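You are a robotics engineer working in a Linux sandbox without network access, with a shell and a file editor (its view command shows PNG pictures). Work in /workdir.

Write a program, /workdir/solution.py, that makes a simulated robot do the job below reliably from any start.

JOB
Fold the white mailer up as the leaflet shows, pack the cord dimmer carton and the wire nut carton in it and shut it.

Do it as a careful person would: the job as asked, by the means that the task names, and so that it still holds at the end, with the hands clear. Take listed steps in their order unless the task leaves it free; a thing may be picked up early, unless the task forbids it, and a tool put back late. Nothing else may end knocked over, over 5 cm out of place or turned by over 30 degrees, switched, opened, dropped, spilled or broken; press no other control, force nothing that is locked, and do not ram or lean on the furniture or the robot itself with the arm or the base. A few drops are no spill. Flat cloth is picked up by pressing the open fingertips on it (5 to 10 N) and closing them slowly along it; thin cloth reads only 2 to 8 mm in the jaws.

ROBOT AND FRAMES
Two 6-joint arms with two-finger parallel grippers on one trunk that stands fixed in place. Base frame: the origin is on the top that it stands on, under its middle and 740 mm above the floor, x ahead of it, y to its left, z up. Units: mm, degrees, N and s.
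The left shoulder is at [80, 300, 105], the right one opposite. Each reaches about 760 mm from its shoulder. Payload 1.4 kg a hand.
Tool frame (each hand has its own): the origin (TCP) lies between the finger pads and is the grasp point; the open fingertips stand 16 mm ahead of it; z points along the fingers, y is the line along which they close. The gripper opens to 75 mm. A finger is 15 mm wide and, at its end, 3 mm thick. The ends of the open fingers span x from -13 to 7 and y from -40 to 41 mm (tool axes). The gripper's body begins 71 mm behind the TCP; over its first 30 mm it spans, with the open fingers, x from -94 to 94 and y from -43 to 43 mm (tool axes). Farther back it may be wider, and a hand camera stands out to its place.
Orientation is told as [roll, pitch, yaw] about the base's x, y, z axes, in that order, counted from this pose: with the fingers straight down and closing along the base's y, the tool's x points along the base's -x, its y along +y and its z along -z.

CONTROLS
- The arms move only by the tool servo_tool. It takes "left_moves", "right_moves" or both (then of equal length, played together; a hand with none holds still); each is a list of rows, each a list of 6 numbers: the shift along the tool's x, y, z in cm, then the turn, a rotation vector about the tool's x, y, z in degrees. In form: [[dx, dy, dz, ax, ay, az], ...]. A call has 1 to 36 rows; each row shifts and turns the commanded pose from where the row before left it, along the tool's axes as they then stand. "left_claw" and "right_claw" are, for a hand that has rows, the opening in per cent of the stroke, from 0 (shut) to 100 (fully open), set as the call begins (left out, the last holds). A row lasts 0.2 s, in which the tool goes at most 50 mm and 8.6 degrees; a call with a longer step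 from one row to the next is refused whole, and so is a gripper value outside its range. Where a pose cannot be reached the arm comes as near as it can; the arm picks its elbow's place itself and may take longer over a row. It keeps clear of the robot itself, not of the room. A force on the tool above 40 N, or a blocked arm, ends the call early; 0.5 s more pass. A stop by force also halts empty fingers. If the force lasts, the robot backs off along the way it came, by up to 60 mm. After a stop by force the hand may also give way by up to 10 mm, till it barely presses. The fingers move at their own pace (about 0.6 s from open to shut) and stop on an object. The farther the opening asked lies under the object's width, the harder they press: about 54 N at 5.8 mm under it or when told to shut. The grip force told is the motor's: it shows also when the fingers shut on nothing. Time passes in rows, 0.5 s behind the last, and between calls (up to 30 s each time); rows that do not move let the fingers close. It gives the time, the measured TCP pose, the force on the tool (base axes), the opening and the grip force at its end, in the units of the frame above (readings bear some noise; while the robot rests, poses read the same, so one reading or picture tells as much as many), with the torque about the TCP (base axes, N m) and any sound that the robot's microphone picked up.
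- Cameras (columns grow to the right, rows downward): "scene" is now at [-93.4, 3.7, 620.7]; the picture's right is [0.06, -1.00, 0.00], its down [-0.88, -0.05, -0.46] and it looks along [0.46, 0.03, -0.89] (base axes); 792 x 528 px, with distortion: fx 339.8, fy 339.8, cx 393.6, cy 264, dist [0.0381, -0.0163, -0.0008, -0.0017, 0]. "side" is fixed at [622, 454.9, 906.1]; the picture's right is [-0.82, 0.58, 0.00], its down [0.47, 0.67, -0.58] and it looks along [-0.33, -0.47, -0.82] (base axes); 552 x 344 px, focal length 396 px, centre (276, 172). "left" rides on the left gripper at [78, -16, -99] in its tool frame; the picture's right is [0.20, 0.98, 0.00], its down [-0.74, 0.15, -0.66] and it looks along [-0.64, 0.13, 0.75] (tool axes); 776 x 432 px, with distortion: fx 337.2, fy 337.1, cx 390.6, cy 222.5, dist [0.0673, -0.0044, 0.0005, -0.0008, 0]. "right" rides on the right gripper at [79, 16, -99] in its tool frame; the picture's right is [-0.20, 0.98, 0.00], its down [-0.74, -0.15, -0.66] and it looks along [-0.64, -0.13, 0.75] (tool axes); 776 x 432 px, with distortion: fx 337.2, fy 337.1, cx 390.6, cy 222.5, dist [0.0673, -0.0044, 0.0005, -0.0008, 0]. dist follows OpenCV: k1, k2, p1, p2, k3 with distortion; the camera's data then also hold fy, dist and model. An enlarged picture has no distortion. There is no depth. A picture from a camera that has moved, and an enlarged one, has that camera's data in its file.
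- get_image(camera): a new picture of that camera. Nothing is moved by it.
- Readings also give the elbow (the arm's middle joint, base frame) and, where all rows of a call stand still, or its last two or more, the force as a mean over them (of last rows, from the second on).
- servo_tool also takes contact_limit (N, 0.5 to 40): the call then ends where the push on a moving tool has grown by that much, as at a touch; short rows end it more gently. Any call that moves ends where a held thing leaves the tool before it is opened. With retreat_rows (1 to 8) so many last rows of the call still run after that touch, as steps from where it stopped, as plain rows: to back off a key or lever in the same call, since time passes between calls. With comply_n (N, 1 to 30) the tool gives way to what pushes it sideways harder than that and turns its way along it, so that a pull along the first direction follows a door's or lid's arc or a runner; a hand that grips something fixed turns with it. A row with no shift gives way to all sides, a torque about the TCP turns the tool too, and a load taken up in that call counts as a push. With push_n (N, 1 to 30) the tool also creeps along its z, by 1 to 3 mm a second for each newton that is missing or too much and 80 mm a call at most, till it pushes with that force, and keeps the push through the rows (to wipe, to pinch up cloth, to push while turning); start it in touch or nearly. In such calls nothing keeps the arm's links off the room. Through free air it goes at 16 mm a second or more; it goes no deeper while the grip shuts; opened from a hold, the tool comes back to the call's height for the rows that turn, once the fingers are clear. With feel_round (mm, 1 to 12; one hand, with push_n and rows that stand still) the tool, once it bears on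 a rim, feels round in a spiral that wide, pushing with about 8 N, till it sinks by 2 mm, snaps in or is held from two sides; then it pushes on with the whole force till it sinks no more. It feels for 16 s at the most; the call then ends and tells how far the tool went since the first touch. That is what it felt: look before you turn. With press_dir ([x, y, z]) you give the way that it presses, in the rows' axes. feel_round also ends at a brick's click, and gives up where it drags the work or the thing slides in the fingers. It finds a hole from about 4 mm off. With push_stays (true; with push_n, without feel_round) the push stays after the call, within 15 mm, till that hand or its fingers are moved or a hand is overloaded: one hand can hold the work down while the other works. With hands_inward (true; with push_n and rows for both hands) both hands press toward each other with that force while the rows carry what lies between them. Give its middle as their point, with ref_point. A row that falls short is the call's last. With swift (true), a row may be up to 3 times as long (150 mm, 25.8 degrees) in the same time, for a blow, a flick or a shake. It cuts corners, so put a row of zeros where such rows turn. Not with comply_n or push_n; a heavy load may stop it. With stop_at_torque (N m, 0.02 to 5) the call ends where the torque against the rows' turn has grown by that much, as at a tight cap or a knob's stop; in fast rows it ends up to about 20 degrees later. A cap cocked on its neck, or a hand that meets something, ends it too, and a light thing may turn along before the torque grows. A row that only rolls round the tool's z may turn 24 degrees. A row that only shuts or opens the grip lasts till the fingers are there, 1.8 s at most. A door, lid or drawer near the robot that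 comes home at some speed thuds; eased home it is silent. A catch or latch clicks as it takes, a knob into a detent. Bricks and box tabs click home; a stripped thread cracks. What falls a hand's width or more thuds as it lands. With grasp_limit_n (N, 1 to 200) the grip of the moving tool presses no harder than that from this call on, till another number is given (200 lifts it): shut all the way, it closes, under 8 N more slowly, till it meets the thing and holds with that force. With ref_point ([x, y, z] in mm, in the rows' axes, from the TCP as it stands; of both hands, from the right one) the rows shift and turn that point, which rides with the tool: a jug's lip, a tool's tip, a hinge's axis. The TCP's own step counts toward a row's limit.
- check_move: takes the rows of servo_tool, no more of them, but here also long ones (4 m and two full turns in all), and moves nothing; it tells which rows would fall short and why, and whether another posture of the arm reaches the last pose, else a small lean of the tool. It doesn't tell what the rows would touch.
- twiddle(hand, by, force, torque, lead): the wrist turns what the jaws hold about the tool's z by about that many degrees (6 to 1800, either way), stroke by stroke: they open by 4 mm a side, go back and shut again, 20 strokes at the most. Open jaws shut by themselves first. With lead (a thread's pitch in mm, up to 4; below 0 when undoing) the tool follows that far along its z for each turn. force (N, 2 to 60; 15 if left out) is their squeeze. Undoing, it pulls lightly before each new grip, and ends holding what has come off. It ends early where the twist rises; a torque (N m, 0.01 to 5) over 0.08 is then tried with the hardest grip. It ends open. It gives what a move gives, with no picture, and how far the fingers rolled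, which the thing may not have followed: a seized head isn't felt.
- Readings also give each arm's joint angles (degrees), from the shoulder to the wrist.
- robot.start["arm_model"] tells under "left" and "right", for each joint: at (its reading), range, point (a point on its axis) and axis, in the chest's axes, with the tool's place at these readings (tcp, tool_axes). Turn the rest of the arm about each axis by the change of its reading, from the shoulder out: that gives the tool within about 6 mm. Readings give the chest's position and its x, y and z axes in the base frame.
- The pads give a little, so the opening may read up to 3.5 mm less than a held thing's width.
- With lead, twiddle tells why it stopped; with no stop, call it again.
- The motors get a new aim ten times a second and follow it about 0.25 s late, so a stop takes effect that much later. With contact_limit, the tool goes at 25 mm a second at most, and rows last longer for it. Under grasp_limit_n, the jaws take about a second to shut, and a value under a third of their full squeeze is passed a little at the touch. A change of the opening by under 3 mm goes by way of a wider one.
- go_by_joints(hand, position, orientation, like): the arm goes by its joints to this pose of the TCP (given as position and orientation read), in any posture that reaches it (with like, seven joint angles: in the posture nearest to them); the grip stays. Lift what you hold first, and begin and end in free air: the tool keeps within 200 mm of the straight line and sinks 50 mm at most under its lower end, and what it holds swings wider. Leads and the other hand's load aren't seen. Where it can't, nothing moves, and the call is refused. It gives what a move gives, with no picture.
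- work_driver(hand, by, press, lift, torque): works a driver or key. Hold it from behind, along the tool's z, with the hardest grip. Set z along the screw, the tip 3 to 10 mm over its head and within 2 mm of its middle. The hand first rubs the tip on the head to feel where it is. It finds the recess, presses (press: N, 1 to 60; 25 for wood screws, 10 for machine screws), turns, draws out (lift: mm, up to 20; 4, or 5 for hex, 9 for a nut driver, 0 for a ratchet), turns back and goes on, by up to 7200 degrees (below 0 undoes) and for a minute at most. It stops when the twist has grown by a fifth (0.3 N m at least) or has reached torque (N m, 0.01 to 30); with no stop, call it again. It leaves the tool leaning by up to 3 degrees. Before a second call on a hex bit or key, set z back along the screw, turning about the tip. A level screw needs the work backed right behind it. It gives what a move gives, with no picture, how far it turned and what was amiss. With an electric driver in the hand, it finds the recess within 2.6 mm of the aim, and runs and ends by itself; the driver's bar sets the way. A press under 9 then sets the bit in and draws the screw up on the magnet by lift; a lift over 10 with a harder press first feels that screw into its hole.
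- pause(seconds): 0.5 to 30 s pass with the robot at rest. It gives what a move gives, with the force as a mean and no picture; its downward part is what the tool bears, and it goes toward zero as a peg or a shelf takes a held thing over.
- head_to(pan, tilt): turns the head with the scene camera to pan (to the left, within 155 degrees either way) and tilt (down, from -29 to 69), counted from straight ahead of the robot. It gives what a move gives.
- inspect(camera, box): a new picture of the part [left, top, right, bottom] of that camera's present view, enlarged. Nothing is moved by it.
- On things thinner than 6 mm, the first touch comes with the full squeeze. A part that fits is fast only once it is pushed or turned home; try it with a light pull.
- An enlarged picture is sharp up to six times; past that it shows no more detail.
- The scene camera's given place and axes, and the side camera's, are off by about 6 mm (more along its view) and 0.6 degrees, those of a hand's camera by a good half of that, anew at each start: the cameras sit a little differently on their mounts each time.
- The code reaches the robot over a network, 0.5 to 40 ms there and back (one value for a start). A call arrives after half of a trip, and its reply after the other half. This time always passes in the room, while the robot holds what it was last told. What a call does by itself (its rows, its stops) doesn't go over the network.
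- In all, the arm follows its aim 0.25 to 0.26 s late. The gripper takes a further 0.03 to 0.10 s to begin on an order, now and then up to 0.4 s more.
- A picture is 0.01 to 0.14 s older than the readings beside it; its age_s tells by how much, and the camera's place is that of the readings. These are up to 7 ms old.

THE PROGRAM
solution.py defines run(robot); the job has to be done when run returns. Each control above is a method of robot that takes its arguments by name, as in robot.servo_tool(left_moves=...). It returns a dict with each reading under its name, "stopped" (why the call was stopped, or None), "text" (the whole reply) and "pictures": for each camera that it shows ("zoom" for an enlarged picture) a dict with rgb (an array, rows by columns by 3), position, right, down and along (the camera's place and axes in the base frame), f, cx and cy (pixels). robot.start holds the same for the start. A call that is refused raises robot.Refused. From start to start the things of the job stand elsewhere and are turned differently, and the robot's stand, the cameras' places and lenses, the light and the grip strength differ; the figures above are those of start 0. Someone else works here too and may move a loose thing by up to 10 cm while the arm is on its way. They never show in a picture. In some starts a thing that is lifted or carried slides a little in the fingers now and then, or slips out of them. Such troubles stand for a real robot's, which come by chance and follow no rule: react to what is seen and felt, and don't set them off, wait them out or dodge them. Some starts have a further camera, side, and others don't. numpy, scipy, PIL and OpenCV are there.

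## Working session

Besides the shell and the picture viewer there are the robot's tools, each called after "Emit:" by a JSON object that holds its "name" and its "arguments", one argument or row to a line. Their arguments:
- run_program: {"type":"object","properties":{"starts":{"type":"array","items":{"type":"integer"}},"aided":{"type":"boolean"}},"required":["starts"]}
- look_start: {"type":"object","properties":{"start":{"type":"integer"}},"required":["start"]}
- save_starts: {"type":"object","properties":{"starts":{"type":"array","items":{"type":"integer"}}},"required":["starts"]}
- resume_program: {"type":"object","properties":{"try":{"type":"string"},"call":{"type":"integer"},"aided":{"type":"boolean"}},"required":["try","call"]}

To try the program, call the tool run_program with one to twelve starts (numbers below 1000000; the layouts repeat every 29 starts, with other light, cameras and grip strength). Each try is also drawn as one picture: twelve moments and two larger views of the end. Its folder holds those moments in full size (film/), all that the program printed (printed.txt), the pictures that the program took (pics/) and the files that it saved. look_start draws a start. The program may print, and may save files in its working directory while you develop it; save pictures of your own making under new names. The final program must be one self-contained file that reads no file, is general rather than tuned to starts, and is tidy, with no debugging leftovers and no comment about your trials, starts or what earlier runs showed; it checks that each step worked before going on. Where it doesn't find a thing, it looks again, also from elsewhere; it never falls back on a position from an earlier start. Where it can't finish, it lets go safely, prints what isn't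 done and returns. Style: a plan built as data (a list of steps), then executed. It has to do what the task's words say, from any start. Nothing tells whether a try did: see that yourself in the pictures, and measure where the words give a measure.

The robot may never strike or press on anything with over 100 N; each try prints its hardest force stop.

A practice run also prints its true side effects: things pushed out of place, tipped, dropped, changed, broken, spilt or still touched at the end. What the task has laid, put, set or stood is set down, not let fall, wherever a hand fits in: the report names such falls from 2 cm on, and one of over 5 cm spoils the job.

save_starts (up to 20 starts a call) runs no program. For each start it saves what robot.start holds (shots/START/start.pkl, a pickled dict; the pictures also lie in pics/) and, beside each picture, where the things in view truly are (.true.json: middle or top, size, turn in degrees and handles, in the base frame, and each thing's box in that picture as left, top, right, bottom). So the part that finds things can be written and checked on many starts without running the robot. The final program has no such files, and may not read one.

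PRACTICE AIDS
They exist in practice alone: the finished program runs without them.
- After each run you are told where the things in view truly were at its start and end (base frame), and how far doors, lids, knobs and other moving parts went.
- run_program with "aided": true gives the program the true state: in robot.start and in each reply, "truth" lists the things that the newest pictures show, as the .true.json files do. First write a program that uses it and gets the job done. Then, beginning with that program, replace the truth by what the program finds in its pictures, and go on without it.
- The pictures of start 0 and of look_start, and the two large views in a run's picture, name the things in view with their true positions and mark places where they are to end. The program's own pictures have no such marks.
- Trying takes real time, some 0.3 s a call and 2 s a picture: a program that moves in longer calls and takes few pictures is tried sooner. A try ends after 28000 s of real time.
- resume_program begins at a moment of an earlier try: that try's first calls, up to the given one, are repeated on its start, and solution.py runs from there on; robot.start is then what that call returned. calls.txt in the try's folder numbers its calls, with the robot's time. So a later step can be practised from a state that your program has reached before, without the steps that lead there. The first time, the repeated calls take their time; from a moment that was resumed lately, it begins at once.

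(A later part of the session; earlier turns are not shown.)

Emit:
{"name": "run_program", "arguments": {
  "starts": [3,32],
  "aided": true
}}

```text
start 3: the program ran to its end; ended at 40 s after 41 calls; force stops 11, the hardest at 50 N; side effects: pm box leaflet is still touched; picture: runs/092_start3/film.png
truly, at the start (base frame, mm): white mailer middle [398.0, -248.0, 2.0], turned -4.0 degrees; cord dimmer carton middle [732.0, -126.0, 9.0], turned -37.0 degrees; white mailer inside top [398.0, -244.0, 3.0], turned -4.0 degrees; wire nut carton middle [155.0, -43.0, 9.0], turned 110.0 degrees; white mailer front wall middle [393.0, -330.0, 2.0], turned to 0.0 degrees (shut 90.0, open 0.0); mailer leaflet middle [431.0, 191.0, 133.0], turned 13.0 degrees; white mailer right front ear middle [500.0, -336.0, 2.0], turned to -0.0 degrees (shut 90.0, open 0.0); white mailer left front ear middle [286.0, -322.0, 2.0], turned to -0.0 degrees (shut 90.0, open 0.0); white mailer right outer wall middle [518.0, -255.0, 2.0], turned to -0.0 degrees (shut 90.0, open 0.0); white mailer back wall middle [404.0, -165.0, 2.0], turned to -0.0 degrees (shut 90.0, open 0.0); white mailer left outer wall middle [278.0, -240.0, 2.0], turned to -0.0 degrees (shut 90.0, open 0.0); white mailer right wall top middle [553.0, -258.0, 2.0], turned to -0.0 degrees (shut 90.0, open 0.0); white mailer left wall top middle [244.0, -238.0, 2.0], turned to -0.0 degrees (shut 90.0, open 0.0); white mailer right back ear middle [511.0, -173.0, 2.0], turned to 0.0 degrees (shut 90.0, open 0.0); white mailer left back ear middle [296.0, -159.0, 2.0], turned to 0.0 degrees (shut 90.0, open 0.0); white mailer right inner wall middle [587.0, -260.0, 2.0], turned to -0.0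 degrees (shut 90.0, open 0.0)
truly, at the end (base frame, mm): white mailer middle [398.0, -248.0, 2.0], turned -4.0 degrees; cord dimmer carton middle [732.0, -126.0, 9.0], turned -37.0 degrees; white mailer inside top [398.0, -244.0, 3.0], turned -4.0 degrees; wire nut carton middle [155.0, -43.0, 9.0], turned 110.0 degrees; white mailer left front ear middle [286.0, -322.0, 2.0], turned to -0.0 degrees (shut 90.0, open 0.0); white mailer left outer wall middle [278.0, -240.0, 2.0], turned to -0.0 degrees (shut 90.0, open 0.0); white mailer left wall top middle [244.0, -238.0, 2.0], turned to -0.0 degrees (shut 90.0, open 0.0); white mailer left inner wall middle [210.0, -235.0, 2.0], turned to -0.0 degrees (shut 90.0, open 0.0); mailer leaflet middle [503.0, 205.0, 133.0], turned -6.0 degrees; white mailer front wall middle [393.0, -330.0, 2.0], turned to 0.0 degrees (shut 90.0, open 0.0); white mailer left back ear middle [296.0, -159.0, 2.0], turned to 0.0 degrees (shut 90.0, open 0.0); white mailer back wall middle [404.0, -165.0, 2.0], turned to -0.0 degrees (shut 90.0, open 0.0); white mailer left lid wing middle [309.0, -77.0, 2.0], turned to 0.0 degrees (shut 90.0, open 0.0); white mailer right front ear middle [500.0, -336.0, 2.0], turned to -0.0 degrees (shut 90.0, open 0.0); white mailer right outer wall middle [518.0, -255.0, 2.0], turned to -0.0 degrees (shut 90.0, open 0.0); white mailer lid middle [409.0, -84.0, 2.0], turned to -0.0 degrees (shut 90.0, open 0.0)
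truly, parts that move: white mailer front wall turns from 90 (shut) to 0 (open) degrees: 0 at the start, 0 to 0 on the way, 0 at the end; white mailer right front ear turns from 90 (shut) to 0 (open) degrees: -0 at the start, -0 to -0 on the way, -0 at the end; white mailer left front ear turns from 90 (shut) to 0 (open) degrees: -0 at the start, -0 to -0 on the way, -0 at the end; white mailer right outer wall turns from 90 (shut) to 0 (open) degrees: -0 at the start, -0 to -0 on the way, -0 at the end; white mailer back wall turns from 90 (shut) to 0 (open) degrees: -0 at the start, -0 to -0 on the way, -0 at the end; white mailer left outer wall turns from 90 (shut) to 0 (open) degrees: -0 at the start, -0 to -0 on the way, -0 at the end; white mailer right wall top turns from 90 (shut) to 0 (open) degrees: -0 at the start, -0 to -0 on the way, -0 at the end; white mailer left wall top turns from 90 (shut) to 0 (open) degrees: -0 at the start, -0 to -0 on the way, -0 at the end
slide the leaflet out of the way: stopped in row 2 (left hand): the arm was blocked (forearm on something outside); the commanded pose is now the measured one; trying again
slide the leaflet out of the way: an arm fell short of its pose; trying again
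slide the leaflet out of the way: an arm fell short of its pose; trying again
slide the leaflet out of the way: an arm fell short of its pose; trying again
Stopped: an arm fell short of its pose.
Not done: slide the leaflet out of the way; check the arms against the cameras; survey the table; make room by the cord dimmer carton; make room by the wire nut carton; draw the blank between the hands; check the arms at the place of work; break the crease of the front wall; raise the front wall and the back wall; turn the box round; stand the front wall upright; fold the left back ear in; fold the left front ear in; fold the right back ear in; fold the right front ear in; roll the left side wall in; roll the right side wall in; pack the cord dimmer carton; pack the wire nut carton; crease the wings of the lid; fold the left wing square; fold the right wing square; fold the flap; shut the lid; press the lid home; push the box off the place of the leaflet; put the leaflet back.

start 32: the program ran to its end; ended at 209 s after 172 calls; force stops 0; side effects: none; picture: runs/092_start32/film.png
truly, at the start (base frame, mm): white mailer middle [398.0, -248.0, 2.0], turned -4.0 degrees; cord dimmer carton middle [732.0, -126.0, 9.0], turned -37.0 degrees; white mailer inside top [398.0, -244.0, 3.0], turned -4.0 degrees; wire nut carton middle [155.0, -43.0, 9.0], turned 110.0 degrees; white mailer front wall middle [393.0, -330.0, 2.0], turned to 0.0 degrees (shut 90.0, open 0.0); mailer leaflet middle [431.0, 191.0, 133.0], turned 13.0 degrees; white mailer right front ear middle [500.0, -336.0, 2.0], turned to -0.0 degrees (shut 90.0, open 0.0); white mailer left front ear middle [286.0, -322.0, 2.0], turned to -0.0 degrees (shut 90.0, open 0.0); white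 mailer right outer wall middle [518.0, -255.0, 2.0], turned to -0.0 degrees (shut 90.0, open 0.0); white mailer back wall middle [404.0, -165.0, 2.0], turned to -0.0 degrees (shut 90.0, open 0.0); white mailer left outer wall middle [278.0, -240.0, 2.0], turned to -0.0 degrees (shut 90.0, open 0.0); white mailer right wall top middle [553.0, -258.0, 2.0], turned to -0.0 degrees (shut 90.0, open 0.0); white mailer left wall top middle [244.0, -238.0, 2.0], turned to -0.0 degrees (shut 90.0, open 0.0); white mailer right back ear middle [511.0, -173.0, 2.0], turned to 0.0 degrees (shut 90.0, open 0.0); white mailer left back ear middle [296.0, -159.0, 2.0], turned to 0.0 degrees (shut 90.0, open 0.0); white mailer right inner wall middle [587.0, -260.0, 2.0], turned to -0.0 degrees (shut 90.0, open 0.0)
truly, at the end (base frame, mm): white mailer middle [398.0, -248.0, 2.0], turned -4.0 degrees; cord dimmer carton middle [732.0, -126.0, 9.0], turned -37.0 degrees; white mailer inside top [398.0, -244.0, 3.0], turned -4.0 degrees; wire nut carton middle [155.0, -43.0, 9.0], turned 110.0 degrees; white mailer left front ear middle [286.0, -322.0, 2.0], turned to -0.0 degrees (shut 90.0, open 0.0); white mailer left outer wall middle [278.0, -240.0, 2.0], turned to -0.0 degrees (shut 90.0, open 0.0); white mailer left wall top middle [244.0, -238.0, 2.0], turned to -0.0 degrees (shut 90.0, open 0.0); white mailer left inner wall middle [210.0, -235.0, 2.0], turned to -0.0 degrees (shut 90.0, open 0.0); white mailer front wall middle [393.0, -330.0, 2.0], turned to 0.0 degrees (shut 90.0, open 0.0); white mailer left back ear middle [296.0, -159.0, 2.0], turned to 0.0 degrees (shut 90.0, open 0.0); white mailer back wall middle [404.0, -165.0, 2.0], turned to -0.0 degrees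 (shut 90.0, open 0.0); white mailer left lid wing middle [309.0, -77.0, 2.0], turned to 0.0 degrees (shut 90.0, open 0.0); white mailer right front ear middle [500.0, -336.0, 2.0], turned to -0.0 degrees (shut 90.0, open 0.0); white mailer right outer wall middle [518.0, -255.0, 2.0], turned to -0.0 degrees (shut 90.0, open 0.0); white mailer lid middle [409.0, -84.0, 2.0], turned to -0.0 degrees (shut 90.0, open 0.0); white mailer right back ear middle [511.0, -173.0, 2.0], turned to 0.0 degrees (shut 90.0, open 0.0)
truly, parts that move: white mailer front wall turns from 90 (shut) to 0 (open) degrees: 0 at the start, 0 to 0 on the way, 0 at the end; white mailer right front ear turns from 90 (shut) to 0 (open) degrees: -0 at the start, -0 to -0 on the way, -0 at the end; white mailer left front ear turns from 90 (shut) to 0 (open) degrees: -0 at the start, -0 to -0 on the way, -0 at the end; white mailer right outer wall turns from 90 (shut) to 0 (open) degrees: -0 at the start, -0 to -0 on the way, -0 at the end; white mailer back wall turns from 90 (shut) to 0 (open) degrees: -0 at the start, -0 to -0 on the way, -0 at the end; white mailer left outer wall turns from 90 (shut) to 0 (open) degrees: -0 at the start, -0 to -0 on the way, -0 at the end; white mailer right wall top turns from 90 (shut) to 0 (open) degrees: -0 at the start, -0 to -0 on the way, -0 at the end; white mailer left wall top turns from 90 (shut) to 0 (open) degrees: -0 at the start, -0 to -0 on the way, -0 at the end
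slide the leaflet out of the way: the leaflet cannot be slid to its place; trying again
slide the leaflet out of the way: an arm fell short of its pose; trying again
slide the leaflet out of the way: an arm fell short of its pose; trying again
slide the leaflet out of the way: the leaflet cannot be slid to its place; trying again
Stopped: the leaflet cannot be slid to its place.
Not done: slide the leaflet out of the way; check the arms against the cameras; survey the table; make room by the cord dimmer carton; make room by the wire nut carton; draw the blank between the hands; check the arms at the place of work; break the crease of the front wall; raise the front wall and the back wall; turn the box round; stand the front wall upright; fold the left back ear in; fold the left front ear in; fold the right back ear in; fold the right front ear in; roll the left side wall in; roll the right side wall in; pack the cord dimmer carton; pack the wire nut carton; crease the wings of the lid; fold the left wing square; fold the right wing square; fold the flap; shut the lid; press the lid home; push the box off the place of the leaflet; put the leaflet back.
```

```bash
cd /workdir && cut -c1-230 runs/092_start3/log.txt | head -34; echo; cut -c1-230 runs/092_start32/log.txt | head -60
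```

```text
STEP 0 find the flat mailer t=0.0
   2.6 ANCHOR                                 l [-546  -62  112] lag[0 0 0] F0 w75.0 M(398 -248 2 -94 t0) 
   3.3 ANCHOR                                 r [ 48   4 112] lag[0 0 0] F1 w75.0 M(398 -248 2 -94 t0) 
STEP 1 slide the leaflet out of the way t=3.3
  STAND left (array([430., 189.]), 13) [0.8600000143051147, 1.0] ([431.0, 191.0, 133.0], 13.0, 0) []
  STAND left (array([421., 186.]), 13) [0.8199999928474426, 1.0] ([431.0, 191.0, 133.0], 13.0, 0) [((0, np.int64(950), 0), (2000, 500, 2000))]
   6.8 job.travel({hand: pose((0, arm.rest[1, l [-529 -207  285] lag[-2  1  1] F0 w75.0 M(398 -248 2 -94 t0) 
   TEXT the left forearm leant on something, up to 126 N | hardest press of base, trunk or arm so far: 124 N | stopped in row 7 (left hand): the arm was blocked (forearm on something outside); the commanded pose is now the measure
   TEXT the left forearm leant on something, up to 50 N | hardest press of base, trunk or arm so far: 124 N | stopped in row 2 (left hand): the arm was blocked (forearm on something outside); the commanded pose is now the measured
   9.9 job.go(hand, above, stroke[0], mm=20)  l [-452 -195  283] lag[0 0 0] F1 w75.0 r [ 47   4 111] lag[0 0 0] F1 w75.0 M(398 -248 2 -94 t0) 
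   TEXT the left forearm leant on something, up to 5 N | hardest press of base, trunk or arm so far: 124 N
  10.6 self.go(hand, T, width=max(self.width( r [ 47   4 111] lag[0 0 0] F1 w75.0 M(398 -248 2 -94 t0) 
   TEXT the left forearm leant on something, up to 5 N | hardest press of base, trunk or arm so far: 124 N
  11.4 self.go(hand, next((way for way in way r [ 47   4 111] lag[0 0 0] F0 w75.0 M(398 -248 2 -94 t0) 
   MOVED mailer leaflet [431.0, 191.0, 133.0] [439.0, 209.0, 133.0] 11.0 0
   TEXT the left forearm leant on something, up to 5 N | hardest press of base, trunk or arm so far: 124 N | stopped in row 9 (left hand): the force on the tool passed its limit at 40 N (the readings are from after the stop); the 
   TEXT hardest press of base, trunk or arm so far: 124 N | stopped in row 5 (left hand): the force on the tool passed its limit at 50 N (the readings are from after the stop); the commanded pose is now the measured one
  15.7 self.park()                            l [-481  -81  176] lag[0 0 0] F5 w75.0 r [  62 -125  150] lag[0 0 0] F1 w75.0 M(398 -248 2 -94 t0) 
   TEXT hardest press of base, trunk or arm so far: 124 N | stopped (left hand): the force on the tool passed its limit at 44 N (the readings are from after the stop); the commanded pose is now the measured one
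  16.6 ANCHOR                                 l [-487  -77  176] lag[ 59 -14  64] F5 w75.0 M(398 -248 2 -94 t0) 
   TEXT hardest press of base, trunk or arm so far: 124 N
  17.4 ANCHOR                                 r [  63 -125  150] lag[ 0 -1  0] F1 w75.0 M(398 -248 2 -94 t0) 
  SAY slide the leaflet out of the way: stopped in row 2 (left hand): the arm was blocked (forearm on something outside); the commanded pose is now the measured one; trying again
  LOOK cpu1.1 box(399.1 -249.4 -94.2) err(0.0 0.0 0.0) 
  STAND left (array([441., 209.]), 10) [0.7699999809265137, 1.0] ([443.0, 211.0, 133.0], 10.0, 0) [((0, np.int64(950), 0), (2000, 500, 2000))]
   MOVED mailer leaflet [443.0, 211.0, 133.0] [432.0, 226.0, 133.0] 7.0 0
   TEXT left hand out of reach, approached as far as the arm can: row 5 (row 5: joint 4 at its end (1 is at the shoulder); short by 32.0 mm and 6.0 degrees) | hardest press of base, trunk or arm so far: 124 N
  20.6 job.travel({hand: pose((0, arm.rest[1, l [-530 -161  257] lag[0 0 0] F0 w75.0 M(398 -248 2 -94 t0) 
   MOVED mailer leaflet [432.0, 226.0, 133.0] [461.0, 200.0, 133.0] 8.0 0
   TEXT hardest press of base, trunk or arm so far: 124 N | stopped in row 4 (left hand): the force on the tool passed its limit at 45 N (the readings are from after the stop); the commanded pose is now the measured one
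   MOVED mailer leaflet [461.0, 200.0, 133.0] [474.0, 182.0, 133.0] 8.0 0
   TEXT hardest press of base, trunk or arm so far: 124 N | stopped in row 6 (left hand): the force on the tool passed its limit at 48 N (the readings are from after the stop); the commanded pose is now the measured one
  23.6 self.park()                            l [-487 -107  242] lag[0 0 0] F4 w75.0 r [  60 -125  149] lag[0 0 0] F1 w75.0 M(398 -248 2 -94 t0) 
   TEXT hardest press of base, trunk or arm so far: 124 N | stopped (left hand): the force on the tool passed its limit at 43 N (the readings are from after the stop); the commanded pose is now the measured one

STEP 0 find the flat mailer t=0.0
   2.4 ANCHOR                                 l [-547  -56  112] lag[0 0 0] F1 w75.0 M(398 -248 2 -94 t0) 
   3.1 ANCHOR                                 r [ 47  10 112] lag[0 0 0] F1 w75.0 M(398 -248 2 -94 t0) 
STEP 1 slide the leaflet out of the way t=3.1
  STAND left (array([418., 183.]), 14) [0.8399999737739563, 1.0] ([431.0, 191.0, 133.0], 13.0, 0) []
  STAND left (array([418., 183.]), 14) [0.8399999737739563, 1.0] ([431.0, 191.0, 133.0], 13.0, 0) [((0, np.int64(940), 0), (2000, 500, 2000))]
   6.1 job.travel({hand: pose((0, arm.rest[1, l [-534 -153  283] lag[ 0 -1 -1] F1 w75.0 M(398 -248 2 -94 t0) 
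   8.5 job.go(hand, above, stroke[0], mm=20)  l [-436  -81  234] lag[ 0 -1  1] F0 w75.0 M(398 -248 2 -94 t0) 
   MOVED mailer leaflet [431.0, 191.0, 133.0] [432.0, 173.0, 137.0] 13.0 2
  10.0 job.grip(hand, 0)                      l [-437  -83  231] lag[-1 -2 -3] F1 w2.7 M(398 -248 2 -94 t0) 
   MOVED mailer leaflet [432.0, 173.0, 137.0] [698.0, 207.0, 141.0] 3.0 4
  14.5 job.play({hand: stroke}, strict=True)  l [-507  181  226] lag[  1 -10  -8] F3 w2.7 M(398 -248 2 -94 t0) 
  16.1 job.grip(hand, 75)                     l [-508  189  231] lag[ 0 -2 -2] F1 w75.0 M(398 -248 2 -94 t0) 
  17.4 job.go(hand, arm.rest, mm=20)          l [-524  131  282] lag[-1  0 -2] F1 w75.0 M(398 -248 2 -94 t0) 
  STAND left (array([685., 207.]), 3) [0.8399999737739563, 1.0] ([703.0, 212.0, 133.0], 3.0, 0) [((0, np.int64(940), 0), (2000, 500, 2000))]
  19.1 job.travel({hand: pose((0, arm.rest[1, l [-511   14  282] lag[-1  0 -2] F2 w75.0 M(398 -248 2 -94 t0) 
  20.8 job.go(hand, above, stroke[0], mm=20)  l [-481   74  234] lag[ 0 -1  1] F1 w75.0 M(398 -248 2 -94 t0) 
  22.3 job.grip(hand, 0)                      l [-479   74  233] lag[ 2 -1 -1] F2 w2.7 M(398 -248 2 -94 t0) 
  24.6 job.play({hand: stroke}, strict=True)  l [-516  173  223] lag[  5 -11 -11] F3 w2.7 M(398 -248 2 -94 t0) 
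  26.2 job.grip(hand, 75)                     l [-519  183  232] lag[ 2 -1 -2] F2 w75.0 M(398 -248 2 -94 t0) 
  27.5 job.go(hand, arm.rest, mm=20)          l [-541  126  282] lag[-1  1 -2] F1 w75.0 M(398 -248 2 -94 t0) 
  STAND left (array([789., 205.]), 0) [0.7699999809265137, 0.9200000166893005] ([703.0, 212.0, 133.0], 3.0, 0) [((0, np.int64(940), 0), (2000, 500, 2000))]
  28.4 job.travel({hand: pose((0, arm.rest[1, l [-540  118  282] lag[ 0  0 -2] F3 w75.0 M(398 -248 2 -94 t0) 
  30.2 job.go(hand, above, stroke[0], mm=20)  l [-499  176  234] lag[ 1 -2  0] F1 w75.0 M(398 -248 2 -94 t0) 
  31.7 job.grip(hand, 0)                      l [-497  177  234] lag[ 3 -1  0] F3 w2.7 M(398 -248 2 -94 t0) 
  32.6 job.play({hand: stroke}, strict=True)  l [-505  177  226] lag[ 3 -8 -7] F1 w2.7 M(398 -248 2 -94 t0) 
  34.6 job.grip(hand, 75)                     l [-508  184  234] lag[1 0 0] F1 w75.0 M(398 -248 2 -94 t0) 
  35.9 job.go(hand, arm.rest, mm=20)          l [-530  127  283] lag[-2  2 -1] F1 w75.0 M(398 -248 2 -94 t0) 
  STAND left (array([788., 192.]), 0) [0.7900000214576721, 0.8799999952316284] ([703.0, 212.0, 133.0], 3.0, 0) [((0, np.int64(940), 0), (2000, 500, 2000))]
  37.0 job.travel({hand: pose((0, arm.rest[1, l [-527  117  284] lag[1 0 0] F4 w75.0 M(398 -248 2 -94 t0) 
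  38.8 job.go(hand, above, stroke[0], mm=20)  l [-484  178  233] lag[ 1 -1  0] F3 w75.0 M(398 -248 2 -94 t0) 
  40.3 job.grip(hand, 0)                      l [-481  178  233] lag[ 3 -1  0] F1 w2.7 M(398 -248 2 -94 t0) 
  41.2 job.play({hand: stroke}, strict=True)  l [-494  179  231] lag[ 5 -6 -2] F5 w2.7 M(398 -248 2 -94 t0) 
  43.1 job.grip(hand, 75)                     l [-493  179  231] lag[ 5 -6 -2] F1 w75.0 M(398 -248 2 -94 t0) 
  44.5 job.go(hand, arm.rest, mm=20)          l [-518  127  281] lag[ 0  1 -3] F2 w75.0 M(398 -248 2 -94 t0) 
  STAND left (array([785., 180.]), 1) [0.75, 0.8500000238418579] ([703.0, 212.0, 133.0], 3.0, 0) [((0, np.int64(940), 0), (2000, 500, 2000))]
  45.4 job.travel({hand: pose((0, arm.rest[1, l [-517  115  282] lag[ 0  0 -2] F3 w75.0 M(398 -248 2 -94 t0) 
  47.1 job.go(hand, above, stroke[0], mm=20)  l [-470  176  232] lag[ 1 -1 -1] F2 w75.0 M(398 -248 2 -94 t0) 
  48.7 job.grip(hand, 0)                      l [-468  177  232] lag[ 2  0 -1] F2 w2.9 M(398 -248 2 -94 t0) 
  49.8 job.play({hand: stroke}, strict=True)  l [-493  181  231] lag[ 5 -6 -3] F6 w2.9 M(398 -248 2 -94 t0) 
  51.8 job.grip(hand, 75)                     l [-493  181  230] lag[ 5 -6 -3] F0 w75.0 M(398 -248 2 -94 t0) 
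  53.1 job.go(hand, arm.rest, mm=20)          l [-518  130  285] lag[0 2 1] F3 w75.0 M(398 -248 2 -94 t0) 
  STAND left (array([785., 181.]), 1) [0.75, 0.8500000238418579] ([703.0, 212.0, 133.0], 3.0, 0) [((0, np.int64(940), 0), (2000, 500, 2000))]
  54.1 job.travel({hand: pose((0, arm.rest[1, l [-517  117  283] lag[-1  1 -1] F3 w75.0 M(398 -248 2 -94 t0) 
  55.8 job.go(hand, above, stroke[0], mm=20)  l [-473  177  234] lag[0 0 0] F2 w75.0 M(398 -248 2 -94 t0) 
  57.4 job.grip(hand, 0)                      l [-473  176  233] lag[ 0 -1 -1] F3 w2.7 M(398 -248 2 -94 t0) 
  58.7 job.play({hand: stroke}, strict=True)  l [-498  179  225] lag[ 2 -8 -9] F3 w2.7 M(398 -248 2 -94 t0) 
  60.2 job.grip(hand, 75)                     l [-499  188  236] lag[0 1 3] F3 w75.0 M(398 -248 2 -94 t0) 
  61.7 job.go(hand, arm.rest, mm=20)          l [-518  128  283] lag[ 0  0 -1] F1 w75.0 M(398 -248 2 -94 t0) 
  62.5 self.go(hand, T, width=max(self.width( r [ 47   9 111] lag[0 0 0] F1 w75.0 M(398 -248 2 -94 t0) 
  63.2 self.go(hand, next((way for way in way r [ 47   9 111] lag[0 0 0] F1 w75.0 M(398 -248 2 -94 t0) 
  65.5 self.park()                            r [  63 -118  150] lag[0 0 0] F1 w75.0 M(398 -248 2 -94 t0) 
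  SAY slide the leaflet out of the way: the leaflet cannot be slid to its place; trying again
  LOOK cpu1.1 box(394.8 -251.1 -93.7) err(0.0 0.0 0.0) 
  STAND left (array([786., 188.]), 1) [0.800000011920929, 0.8999999761581421] ([703.0, 212.0, 133.0], 3.0, 0) [((0, np.int64(940), 0), (2000, 500, 2000))]
  67.6 job.travel({hand: pose((0, arm.rest[1, l [-513  136  283] lag[ 0 -1 -1] F2 w75.0 M(398 -248 2 -94 t0) 
   MOVED mailer leaflet [703.0, 212.0, 133.0] [800.0, 192.0, 133.0] 0.0 0
  69.2 job.go(hand, above, stroke[0], mm=20)  l [-473  195  233] lag[ 0 -1  0] F3 w75.0 M(398 -248 2 -94 t0) 
   MOVED mailer leaflet [800.0, 192.0, 133.0] [797.0, 176.0, 137.0] 2.0 2
  70.7 job.grip(hand, 0)                      l [-472  195  233] lag[ 1 -1 -1] F2 w2.9 M(398 -248 2 -94 t0) 
```

View /workdir/runs/092_start3/film.png

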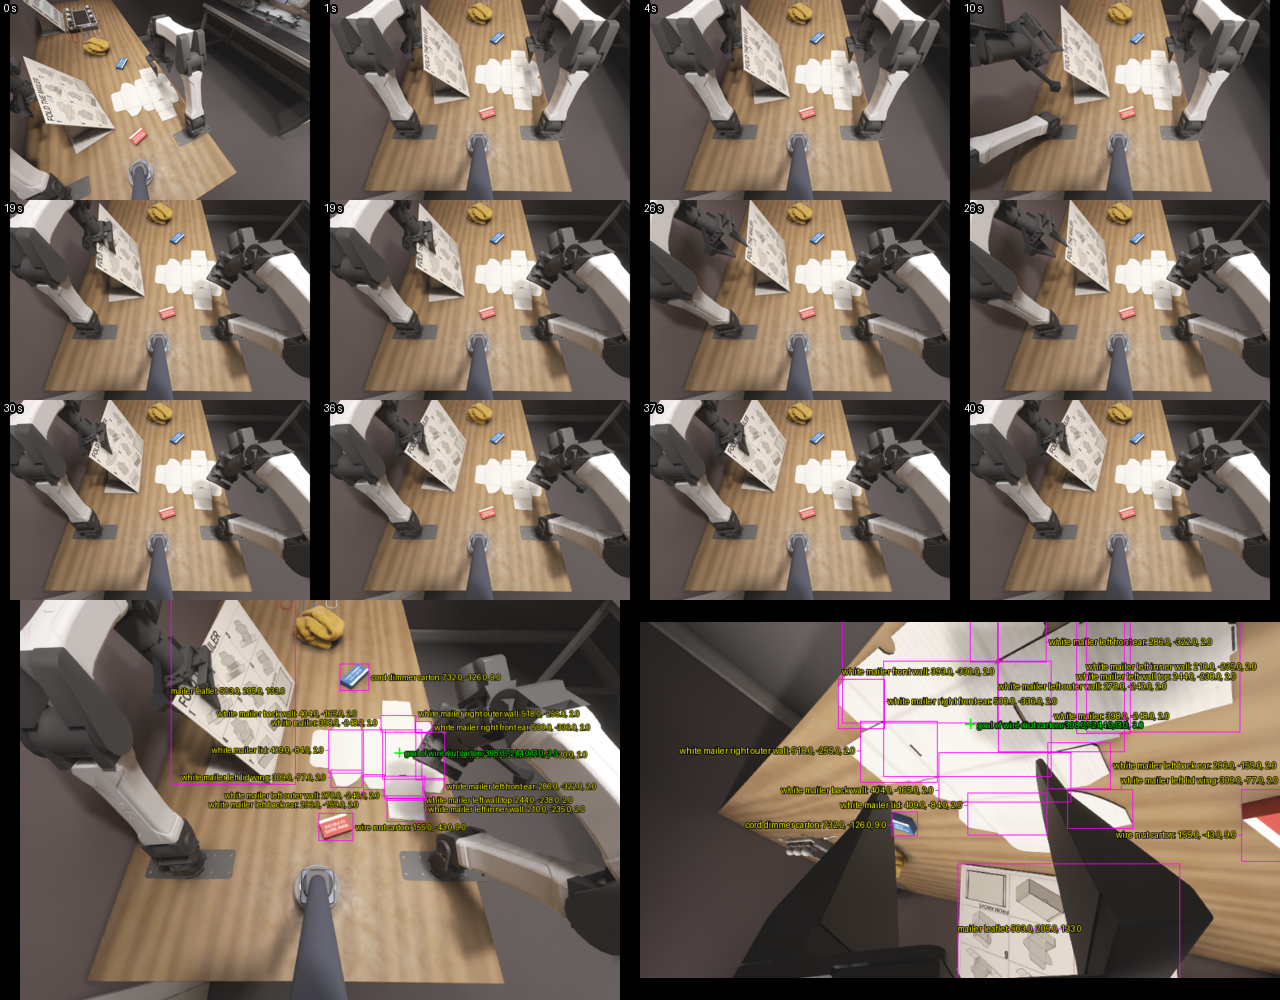

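```bash
cd /workdir && ls && wc -l src/*.py bak/solution_091.py && cat src/g_stand.py
```

```text
__pycache__
bak
dev
mk.sh
pics
runs
shots
show.py
solution.py
src
src_ctx6
src_v1
start0
state
   246 src/a_geom.py
   175 src/b_rig.py
    52 src/c_card.py
   250 src/d_see.py
    81 src/e_cal.py
   176 src/f_job.py
   242 src/g_ready.py
   115 src/g_stand.py
   305 src/h_fold.py
   172 src/i_shut.py
    65 src/j_plan.py
  1755 bak/solution_091.py
  3634 total


# ---------------------------------------------------------------- the leaflet's stand
# Its frame lies under the middle of its foot, x along its face and away from the robot. Its back is to the wall.
# Poses are given for a stand on the left; `sided` mirrors them for one on the right.

STAND = np.array([210, 96.5, 133])
SLOPE = rot(X, -27) @ Z
FOOT = block((-STAND[0], STAND[0]), (-STAND[1], STAND[1]), [0])
BEYOND_THE_WORK = 600


def on_face(along, up):
    return np.array([(u, -STAND[1], 0) + v * SLOPE for u in along for v in up])


def spot_stand(job, view, hand, place, radius):
    """The pose of the stand near `place`, if the picture shows it there."""
    def mean(image, points, places):
        points = np.einsum('nij,mj->nmi', places[:, :3], np.insert(points, 3, 1, axis=1)) * [1, SIDE[hand], 1]
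        return sample(image, view.project(points)).mean(1)

    white = (2 * view.card() - 1) * view.free
    for points, _ in card_faces(job.angles):
        cv2.fillConvexPoly(white, view.project(apply(job.box, points)).astype('i4'), 0)
    for step, count in ((20, radius // 20), (8, 3), (3, 3)):
        along, up = np.linspace(step - 210, 210 - step, 13), np.linspace(step, 297 - step, 9)
        rim, around = (np.vstack([on_face(along, (-d, 297 + d)), on_face((-210 - d, 210 + d), up)]) for d in (-step, step))
        shifts = step * np.arange(-count, count + 1)
        places = np.array([flat(x, y, 0) @ place @ flat(0, 0, yaw * step / 4)
                           for x, y, yaw in itertools.product(shifts, shifts, range(-5, 6))])
        inside = mean(white, on_face(along, up), places)
        best = np.argmax(inside + mean(white, rim, places) - mean(white, around, places))
        place = places[best]
    on_table = mean(view.bare(), block(along, [-STAND[1] - 20], [0]), place[None])[0]
    job.dbg = inside[best], on_table
    return place if inside[best] > 0.3 and on_table > 0.5 else None


def slide_stand(job, goal):
    """Pinches the stand's top edge and slides the stand to `goal`, stroke by stroke. The hand stays above it."""
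    def has_room(T):
        return min(arm.room(T), arm.room(backed(T, 80))) > 4

    hand = job.stand.hand
    arm = job.arm[hand]
    for _ in range(6):
        arm.rest = job.goal(hand)
        place = spot_stand(job, job.view(), hand, job.stand.place, 120)
        if place is None:
            raise Trouble('the leaflet is not seen')
        if np.less(gap(place, goal), (20, 5)).all():
            return
        path = [place] + line(place, goal, 15, 2)
        grips = [pointing(point, SLOPE - X, -SLOPE) for point in on_face((-110, -165, -55), [262])]
        stroke = max((list(itertools.takewhile(has_room, (sided(hand, K @ grip) for K in path))) for grip in grips), key=len)
        if len(stroke) < 2:
            break
        above = backed(stroke[0], 80)
        job.travel({hand: pose((0, arm.rest[1, 3] - above[1, 3], 0)) @ above}, {hand: 75})
        job.go(hand, above, stroke[0], mm=20)
        try:
            job.grip(hand, 0)
            if job.width(hand) > 0.5:
                job.play({hand: stroke}, strict=True)
        finally:
            job.stand = job.stand._replace(place=level(sided(hand, job.now(hand) @ inv(stroke[0])) @ place))
            job.grip(hand, 75)
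            arm.rest = backed(job.goal(hand), 80)
            job.go(hand, arm.rest, mm=20)
    raise Trouble('the leaflet cannot be slid to its place')


def slide_stand_away(job):
    """If the leaflet stands before an arm, slides it away along the wall behind it, which the arm then keeps off."""
    view = job.view()
    for hand in SIDE:
        place = None if job.stand else spot_stand(job, view, hand, flat(420, 240, 0), 200)
        if place is not None:
            job.stand = Stand(hand, place, place)
            job.map_table(view)
            wall = MAP_STEP * np.nonzero(job.table_top()[::SIDE[hand]].any(1))[0].max() - MAP_SPAN
            job.arm[hand].solids = [((0, SIDE[hand] * (wall + 500), 0), (2000, 500, 2000))]
    if job.stand:
        hand = job.stand.hand
        goal = flat(BEYOND_THE_WORK + STAND[0], apply(job.stand.own_place, FOOT)[:, 1].max() - STAND[1], 0)
        slide_stand(job, goal)
        job.arm[hand].solids.append((sided(hand, goal)[:3, 3] + STAND[2] * Z, STAND))
        job.arm[hand].rest = parked(hand)


def push_box_aside(job):
    """Pushes the shut box off the place where the leaflet stood."""
    if not job.stand:
        return
    hand, front = job.stand.hand, apply(job.stand.own_place, FOOT)[:, 1].min()
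    for _ in range(3):
        overlap = sided(hand, job.box)[1, 3] + 92 - front
        if overlap < -20:
            return
        beside, touch, pushed = (job.on(hand, poking((0, y, 25), Y, leaning(90, 35, 180))) for y in (112, 92, 52 - overlap))
        job.reach({hand: raised(beside, 65)}, {hand: 0})
        job.confirm()
        job.go(hand, beside)
        job.go(hand, touch, pushed, backed(pushed, 70), mm=10)
        job.box = pushed @ inv(touch) @ job.box
        job.park()
        job.look()
    raise Trouble('the box is in the way of the leaflet')


def slide_stand_back(job):
    if job.stand:
        del job.arm[job.stand.hand].solids[1:]
        slide_stand(job, job.stand.own_place)
```

```bash
cd /workdir && cat src/j_plan.py && diff -r bak/src_090 src | grep -v '^Only' | head -200
```

```text
# ---------------------------------------------------------------- the plan

# `creases` tells for each crease that the step changes its expected angle and the least one that will do.
Step = namedtuple('Step', 'what action arguments creases', defaults=((), {}))
PLAN = [
    Step('find the flat mailer', find_blank),
    Step('slide the leaflet out of the way', slide_stand_away),
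    Step('check the arms against the cameras', calibrate, (5,)),
    Step('survey the table', survey),
    *[Step('make room by the ' + name, clear_away, (name,)) for name in CARTONS],
    Step('draw the blank between the hands', draw_blank),
    Step('check the arms at the place of work', calibrate, (12,)),
    Step('break the crease of the front wall', break_front_edge, (), {'front': (5, 2)}),
    Step('raise the front wall and the back wall', raise_walls, (), {'front': (67, 50), 'back': (67, 55)}),
    Step('turn the box round', turn_box, (), {'front': (67, 50), 'back': (67, 55)}),
    Step('stand the front wall upright', stand_front_wall, (),
         {'front': (89, 83), 'left front ear': (-20, -45), 'right front ear': (-20, -45)}),
    *[Step('fold the %s %s ear in' % (hand, wall), action, (hand,), {'%s %s ear' % (hand, wall): (87, 81)})
      for hand in SIDE for wall, action in (('back', fold_back_ear), ('front', fold_front_ear))],
    *[Step('roll the %s side wall in' % hand, roll_side, (hand,),
           {'back': (84, 78), hand + ' outer': (90, 82), hand + ' top': (91, 75), hand + ' inner': (88, 75)}) for hand in SIDE],
    *[Step('pack the ' + name, pack, (name,)) for name in CARTONS],
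    Step('crease the wings of the lid', crease_wings, (), {'left wing': (60, 45), 'right wing': (60, 45)}),
    *[Step('fold the %s wing square' % hand, squeeze_wing, (hand,), {hand + ' wing': (92, 85)}) for hand in SIDE],
    Step('fold the flap', fold_flap, (), {'lid': (5, -5), 'flap': (40, 25)}),
    Step('shut the lid', shut_lid, (), {'back': (91, 80), 'lid': (91, 72), 'flap': (88, 60)}),
    Step('press the lid home', press_lid, (), {'lid': (91, 85)}),
    Step('push the box off the place of the leaflet', push_box_aside),
    Step('put the leaflet back', slide_stand_back)]
ATTEMPTS = 5


def perform(job, step):
    """Does one step and sees that it worked; after a trouble it lets go, looks again and begins it anew."""
    expected = {crease: angle for crease, (angle, _) in step.creases.items()}
    for attempt in range(1, ATTEMPTS + 1):
        try:
            bring_back(job)
            step.action(job, *step.arguments)
            if step.creases:
                job.park()
                job.look(expected)
            for crease, (_, least) in step.creases.items():
                if job.angles[crease] < least:
                    raise Trouble('the %s stands at only %.0f degrees' % (crease, job.angles[crease]))
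            return
        except (Trouble, job.robot.Refused) as trouble:
            job.withdraw()
            if attempt == ATTEMPTS:
                raise Stuck(trouble)
            print('%s: %s; trying again' % (step.what, trouble))
            job.look(expected)


def run(robot):
    job = Job(robot)
    for number, step in enumerate(PLAN):
        try:
            perform(job, step)
        except (Stuck, Trouble, robot.Refused) as trouble:
            print('Stopped: %s.\nNot done: %s.' % (trouble, '; '.join(s.what for s in PLAN[number:])))
            return
    print('The mailer is folded, packed and shut.')
diff -r bak/src_090/a_geom.py src/a_geom.py
177a178
>         self.solids, self.rest = [], None  # boxes in the room to keep off, and where to park because of them
201c202
<         """The least of the joints' margin and the hand's distance from its own arm, its base plate and the mast."""
---
>         """The least of the joints' margin and the distances from the own arm, its base plate, the mast and the solids."""
206a208,209
>         solids = [(abs(P - middle) - half).max(1).min() - spare
>                   for middle, half in self.solids for P, spare in ((points, 20), (np.vstack([motor, elbow]), 55))]
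208c211,214
<                    distance(points, shoulder, elbow) - 45, distance(points, *MAST) - 50, distance(motor, *MAST) - 85)
---
>                    distance(points, shoulder, elbow) - 45, distance(points, *MAST) - 50, distance(motor, *MAST) - 85, *solids)
> 
>     def parking(self, swung):
>         return parked(self.hand, swung) if self.rest is None else self.rest
diff -r bak/src_090/e_cal.py src/e_cal.py
54c54
< def viewpoints(arm, blank, count, seed):
---
> def viewpoints(arm, idle, blank, count, seed):
62,63c62
<     home, idle = parked(arm.hand, 45), OTHER[arm.hand]
<     other = [F[:3, 3] for F in links(idle, joints_for(idle, parked(idle, 45)))]
---
>     home, other = arm.parking(45), [F[:3, 3] for F in links(idle.hand, joints_for(idle.hand, idle.parking(45)))]
diff -r bak/src_090/f_job.py src/f_job.py
6a7
> Stand = namedtuple('Stand', 'hand own_place place')
24c25
<         self.wide, self.cartons = None, {}
---
>         self.wide, self.cartons, self.stand = None, {}, None
51c52
<         targets = {h: parked(h, swung) for h in SIDE if gap(self.goal(h), parked(h, swung))[0] > 15}
---
>         targets = {h: arm.parking(swung) for h, arm in self.arm.items() if gap(self.goal(h), arm.parking(swung))[0] > 15}
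166a168,169
>             if self.arm[hand].room(T) < 0:
>                 continue
diff -r bak/src_090/g_ready.py src/g_ready.py
17c17
<     if gap(job.box, WORK)[0] > 340 or gap(job.box, WORK)[1] > 100:
---
>     if gap(job.box, WORK)[0] > 340:
23,24d22
<     job.park(45)
<     job.view()
37c35
<         for T in viewpoints(job.arm[hand], blank, count + 2 - agree[hand], len(calibration.blanks)):
---
>         for T in viewpoints(job.arm[hand], job.arm[OTHER[hand]], blank, count + 2 - agree[hand], len(calibration.blanks)):
diff -r bak/src_090/j_plan.py src/j_plan.py
8a9
>     Step('slide the leaflet out of the way', slide_stand_away),
28c29,31
<     Step('press the lid home', press_lid, (), {'lid': (91, 85)})]
---
>     Step('press the lid home', press_lid, (), {'lid': (91, 85)}),
>     Step('push the box off the place of the leaflet', push_box_aside),
>     Step('put the leaflet back', slide_stand_back)]
```

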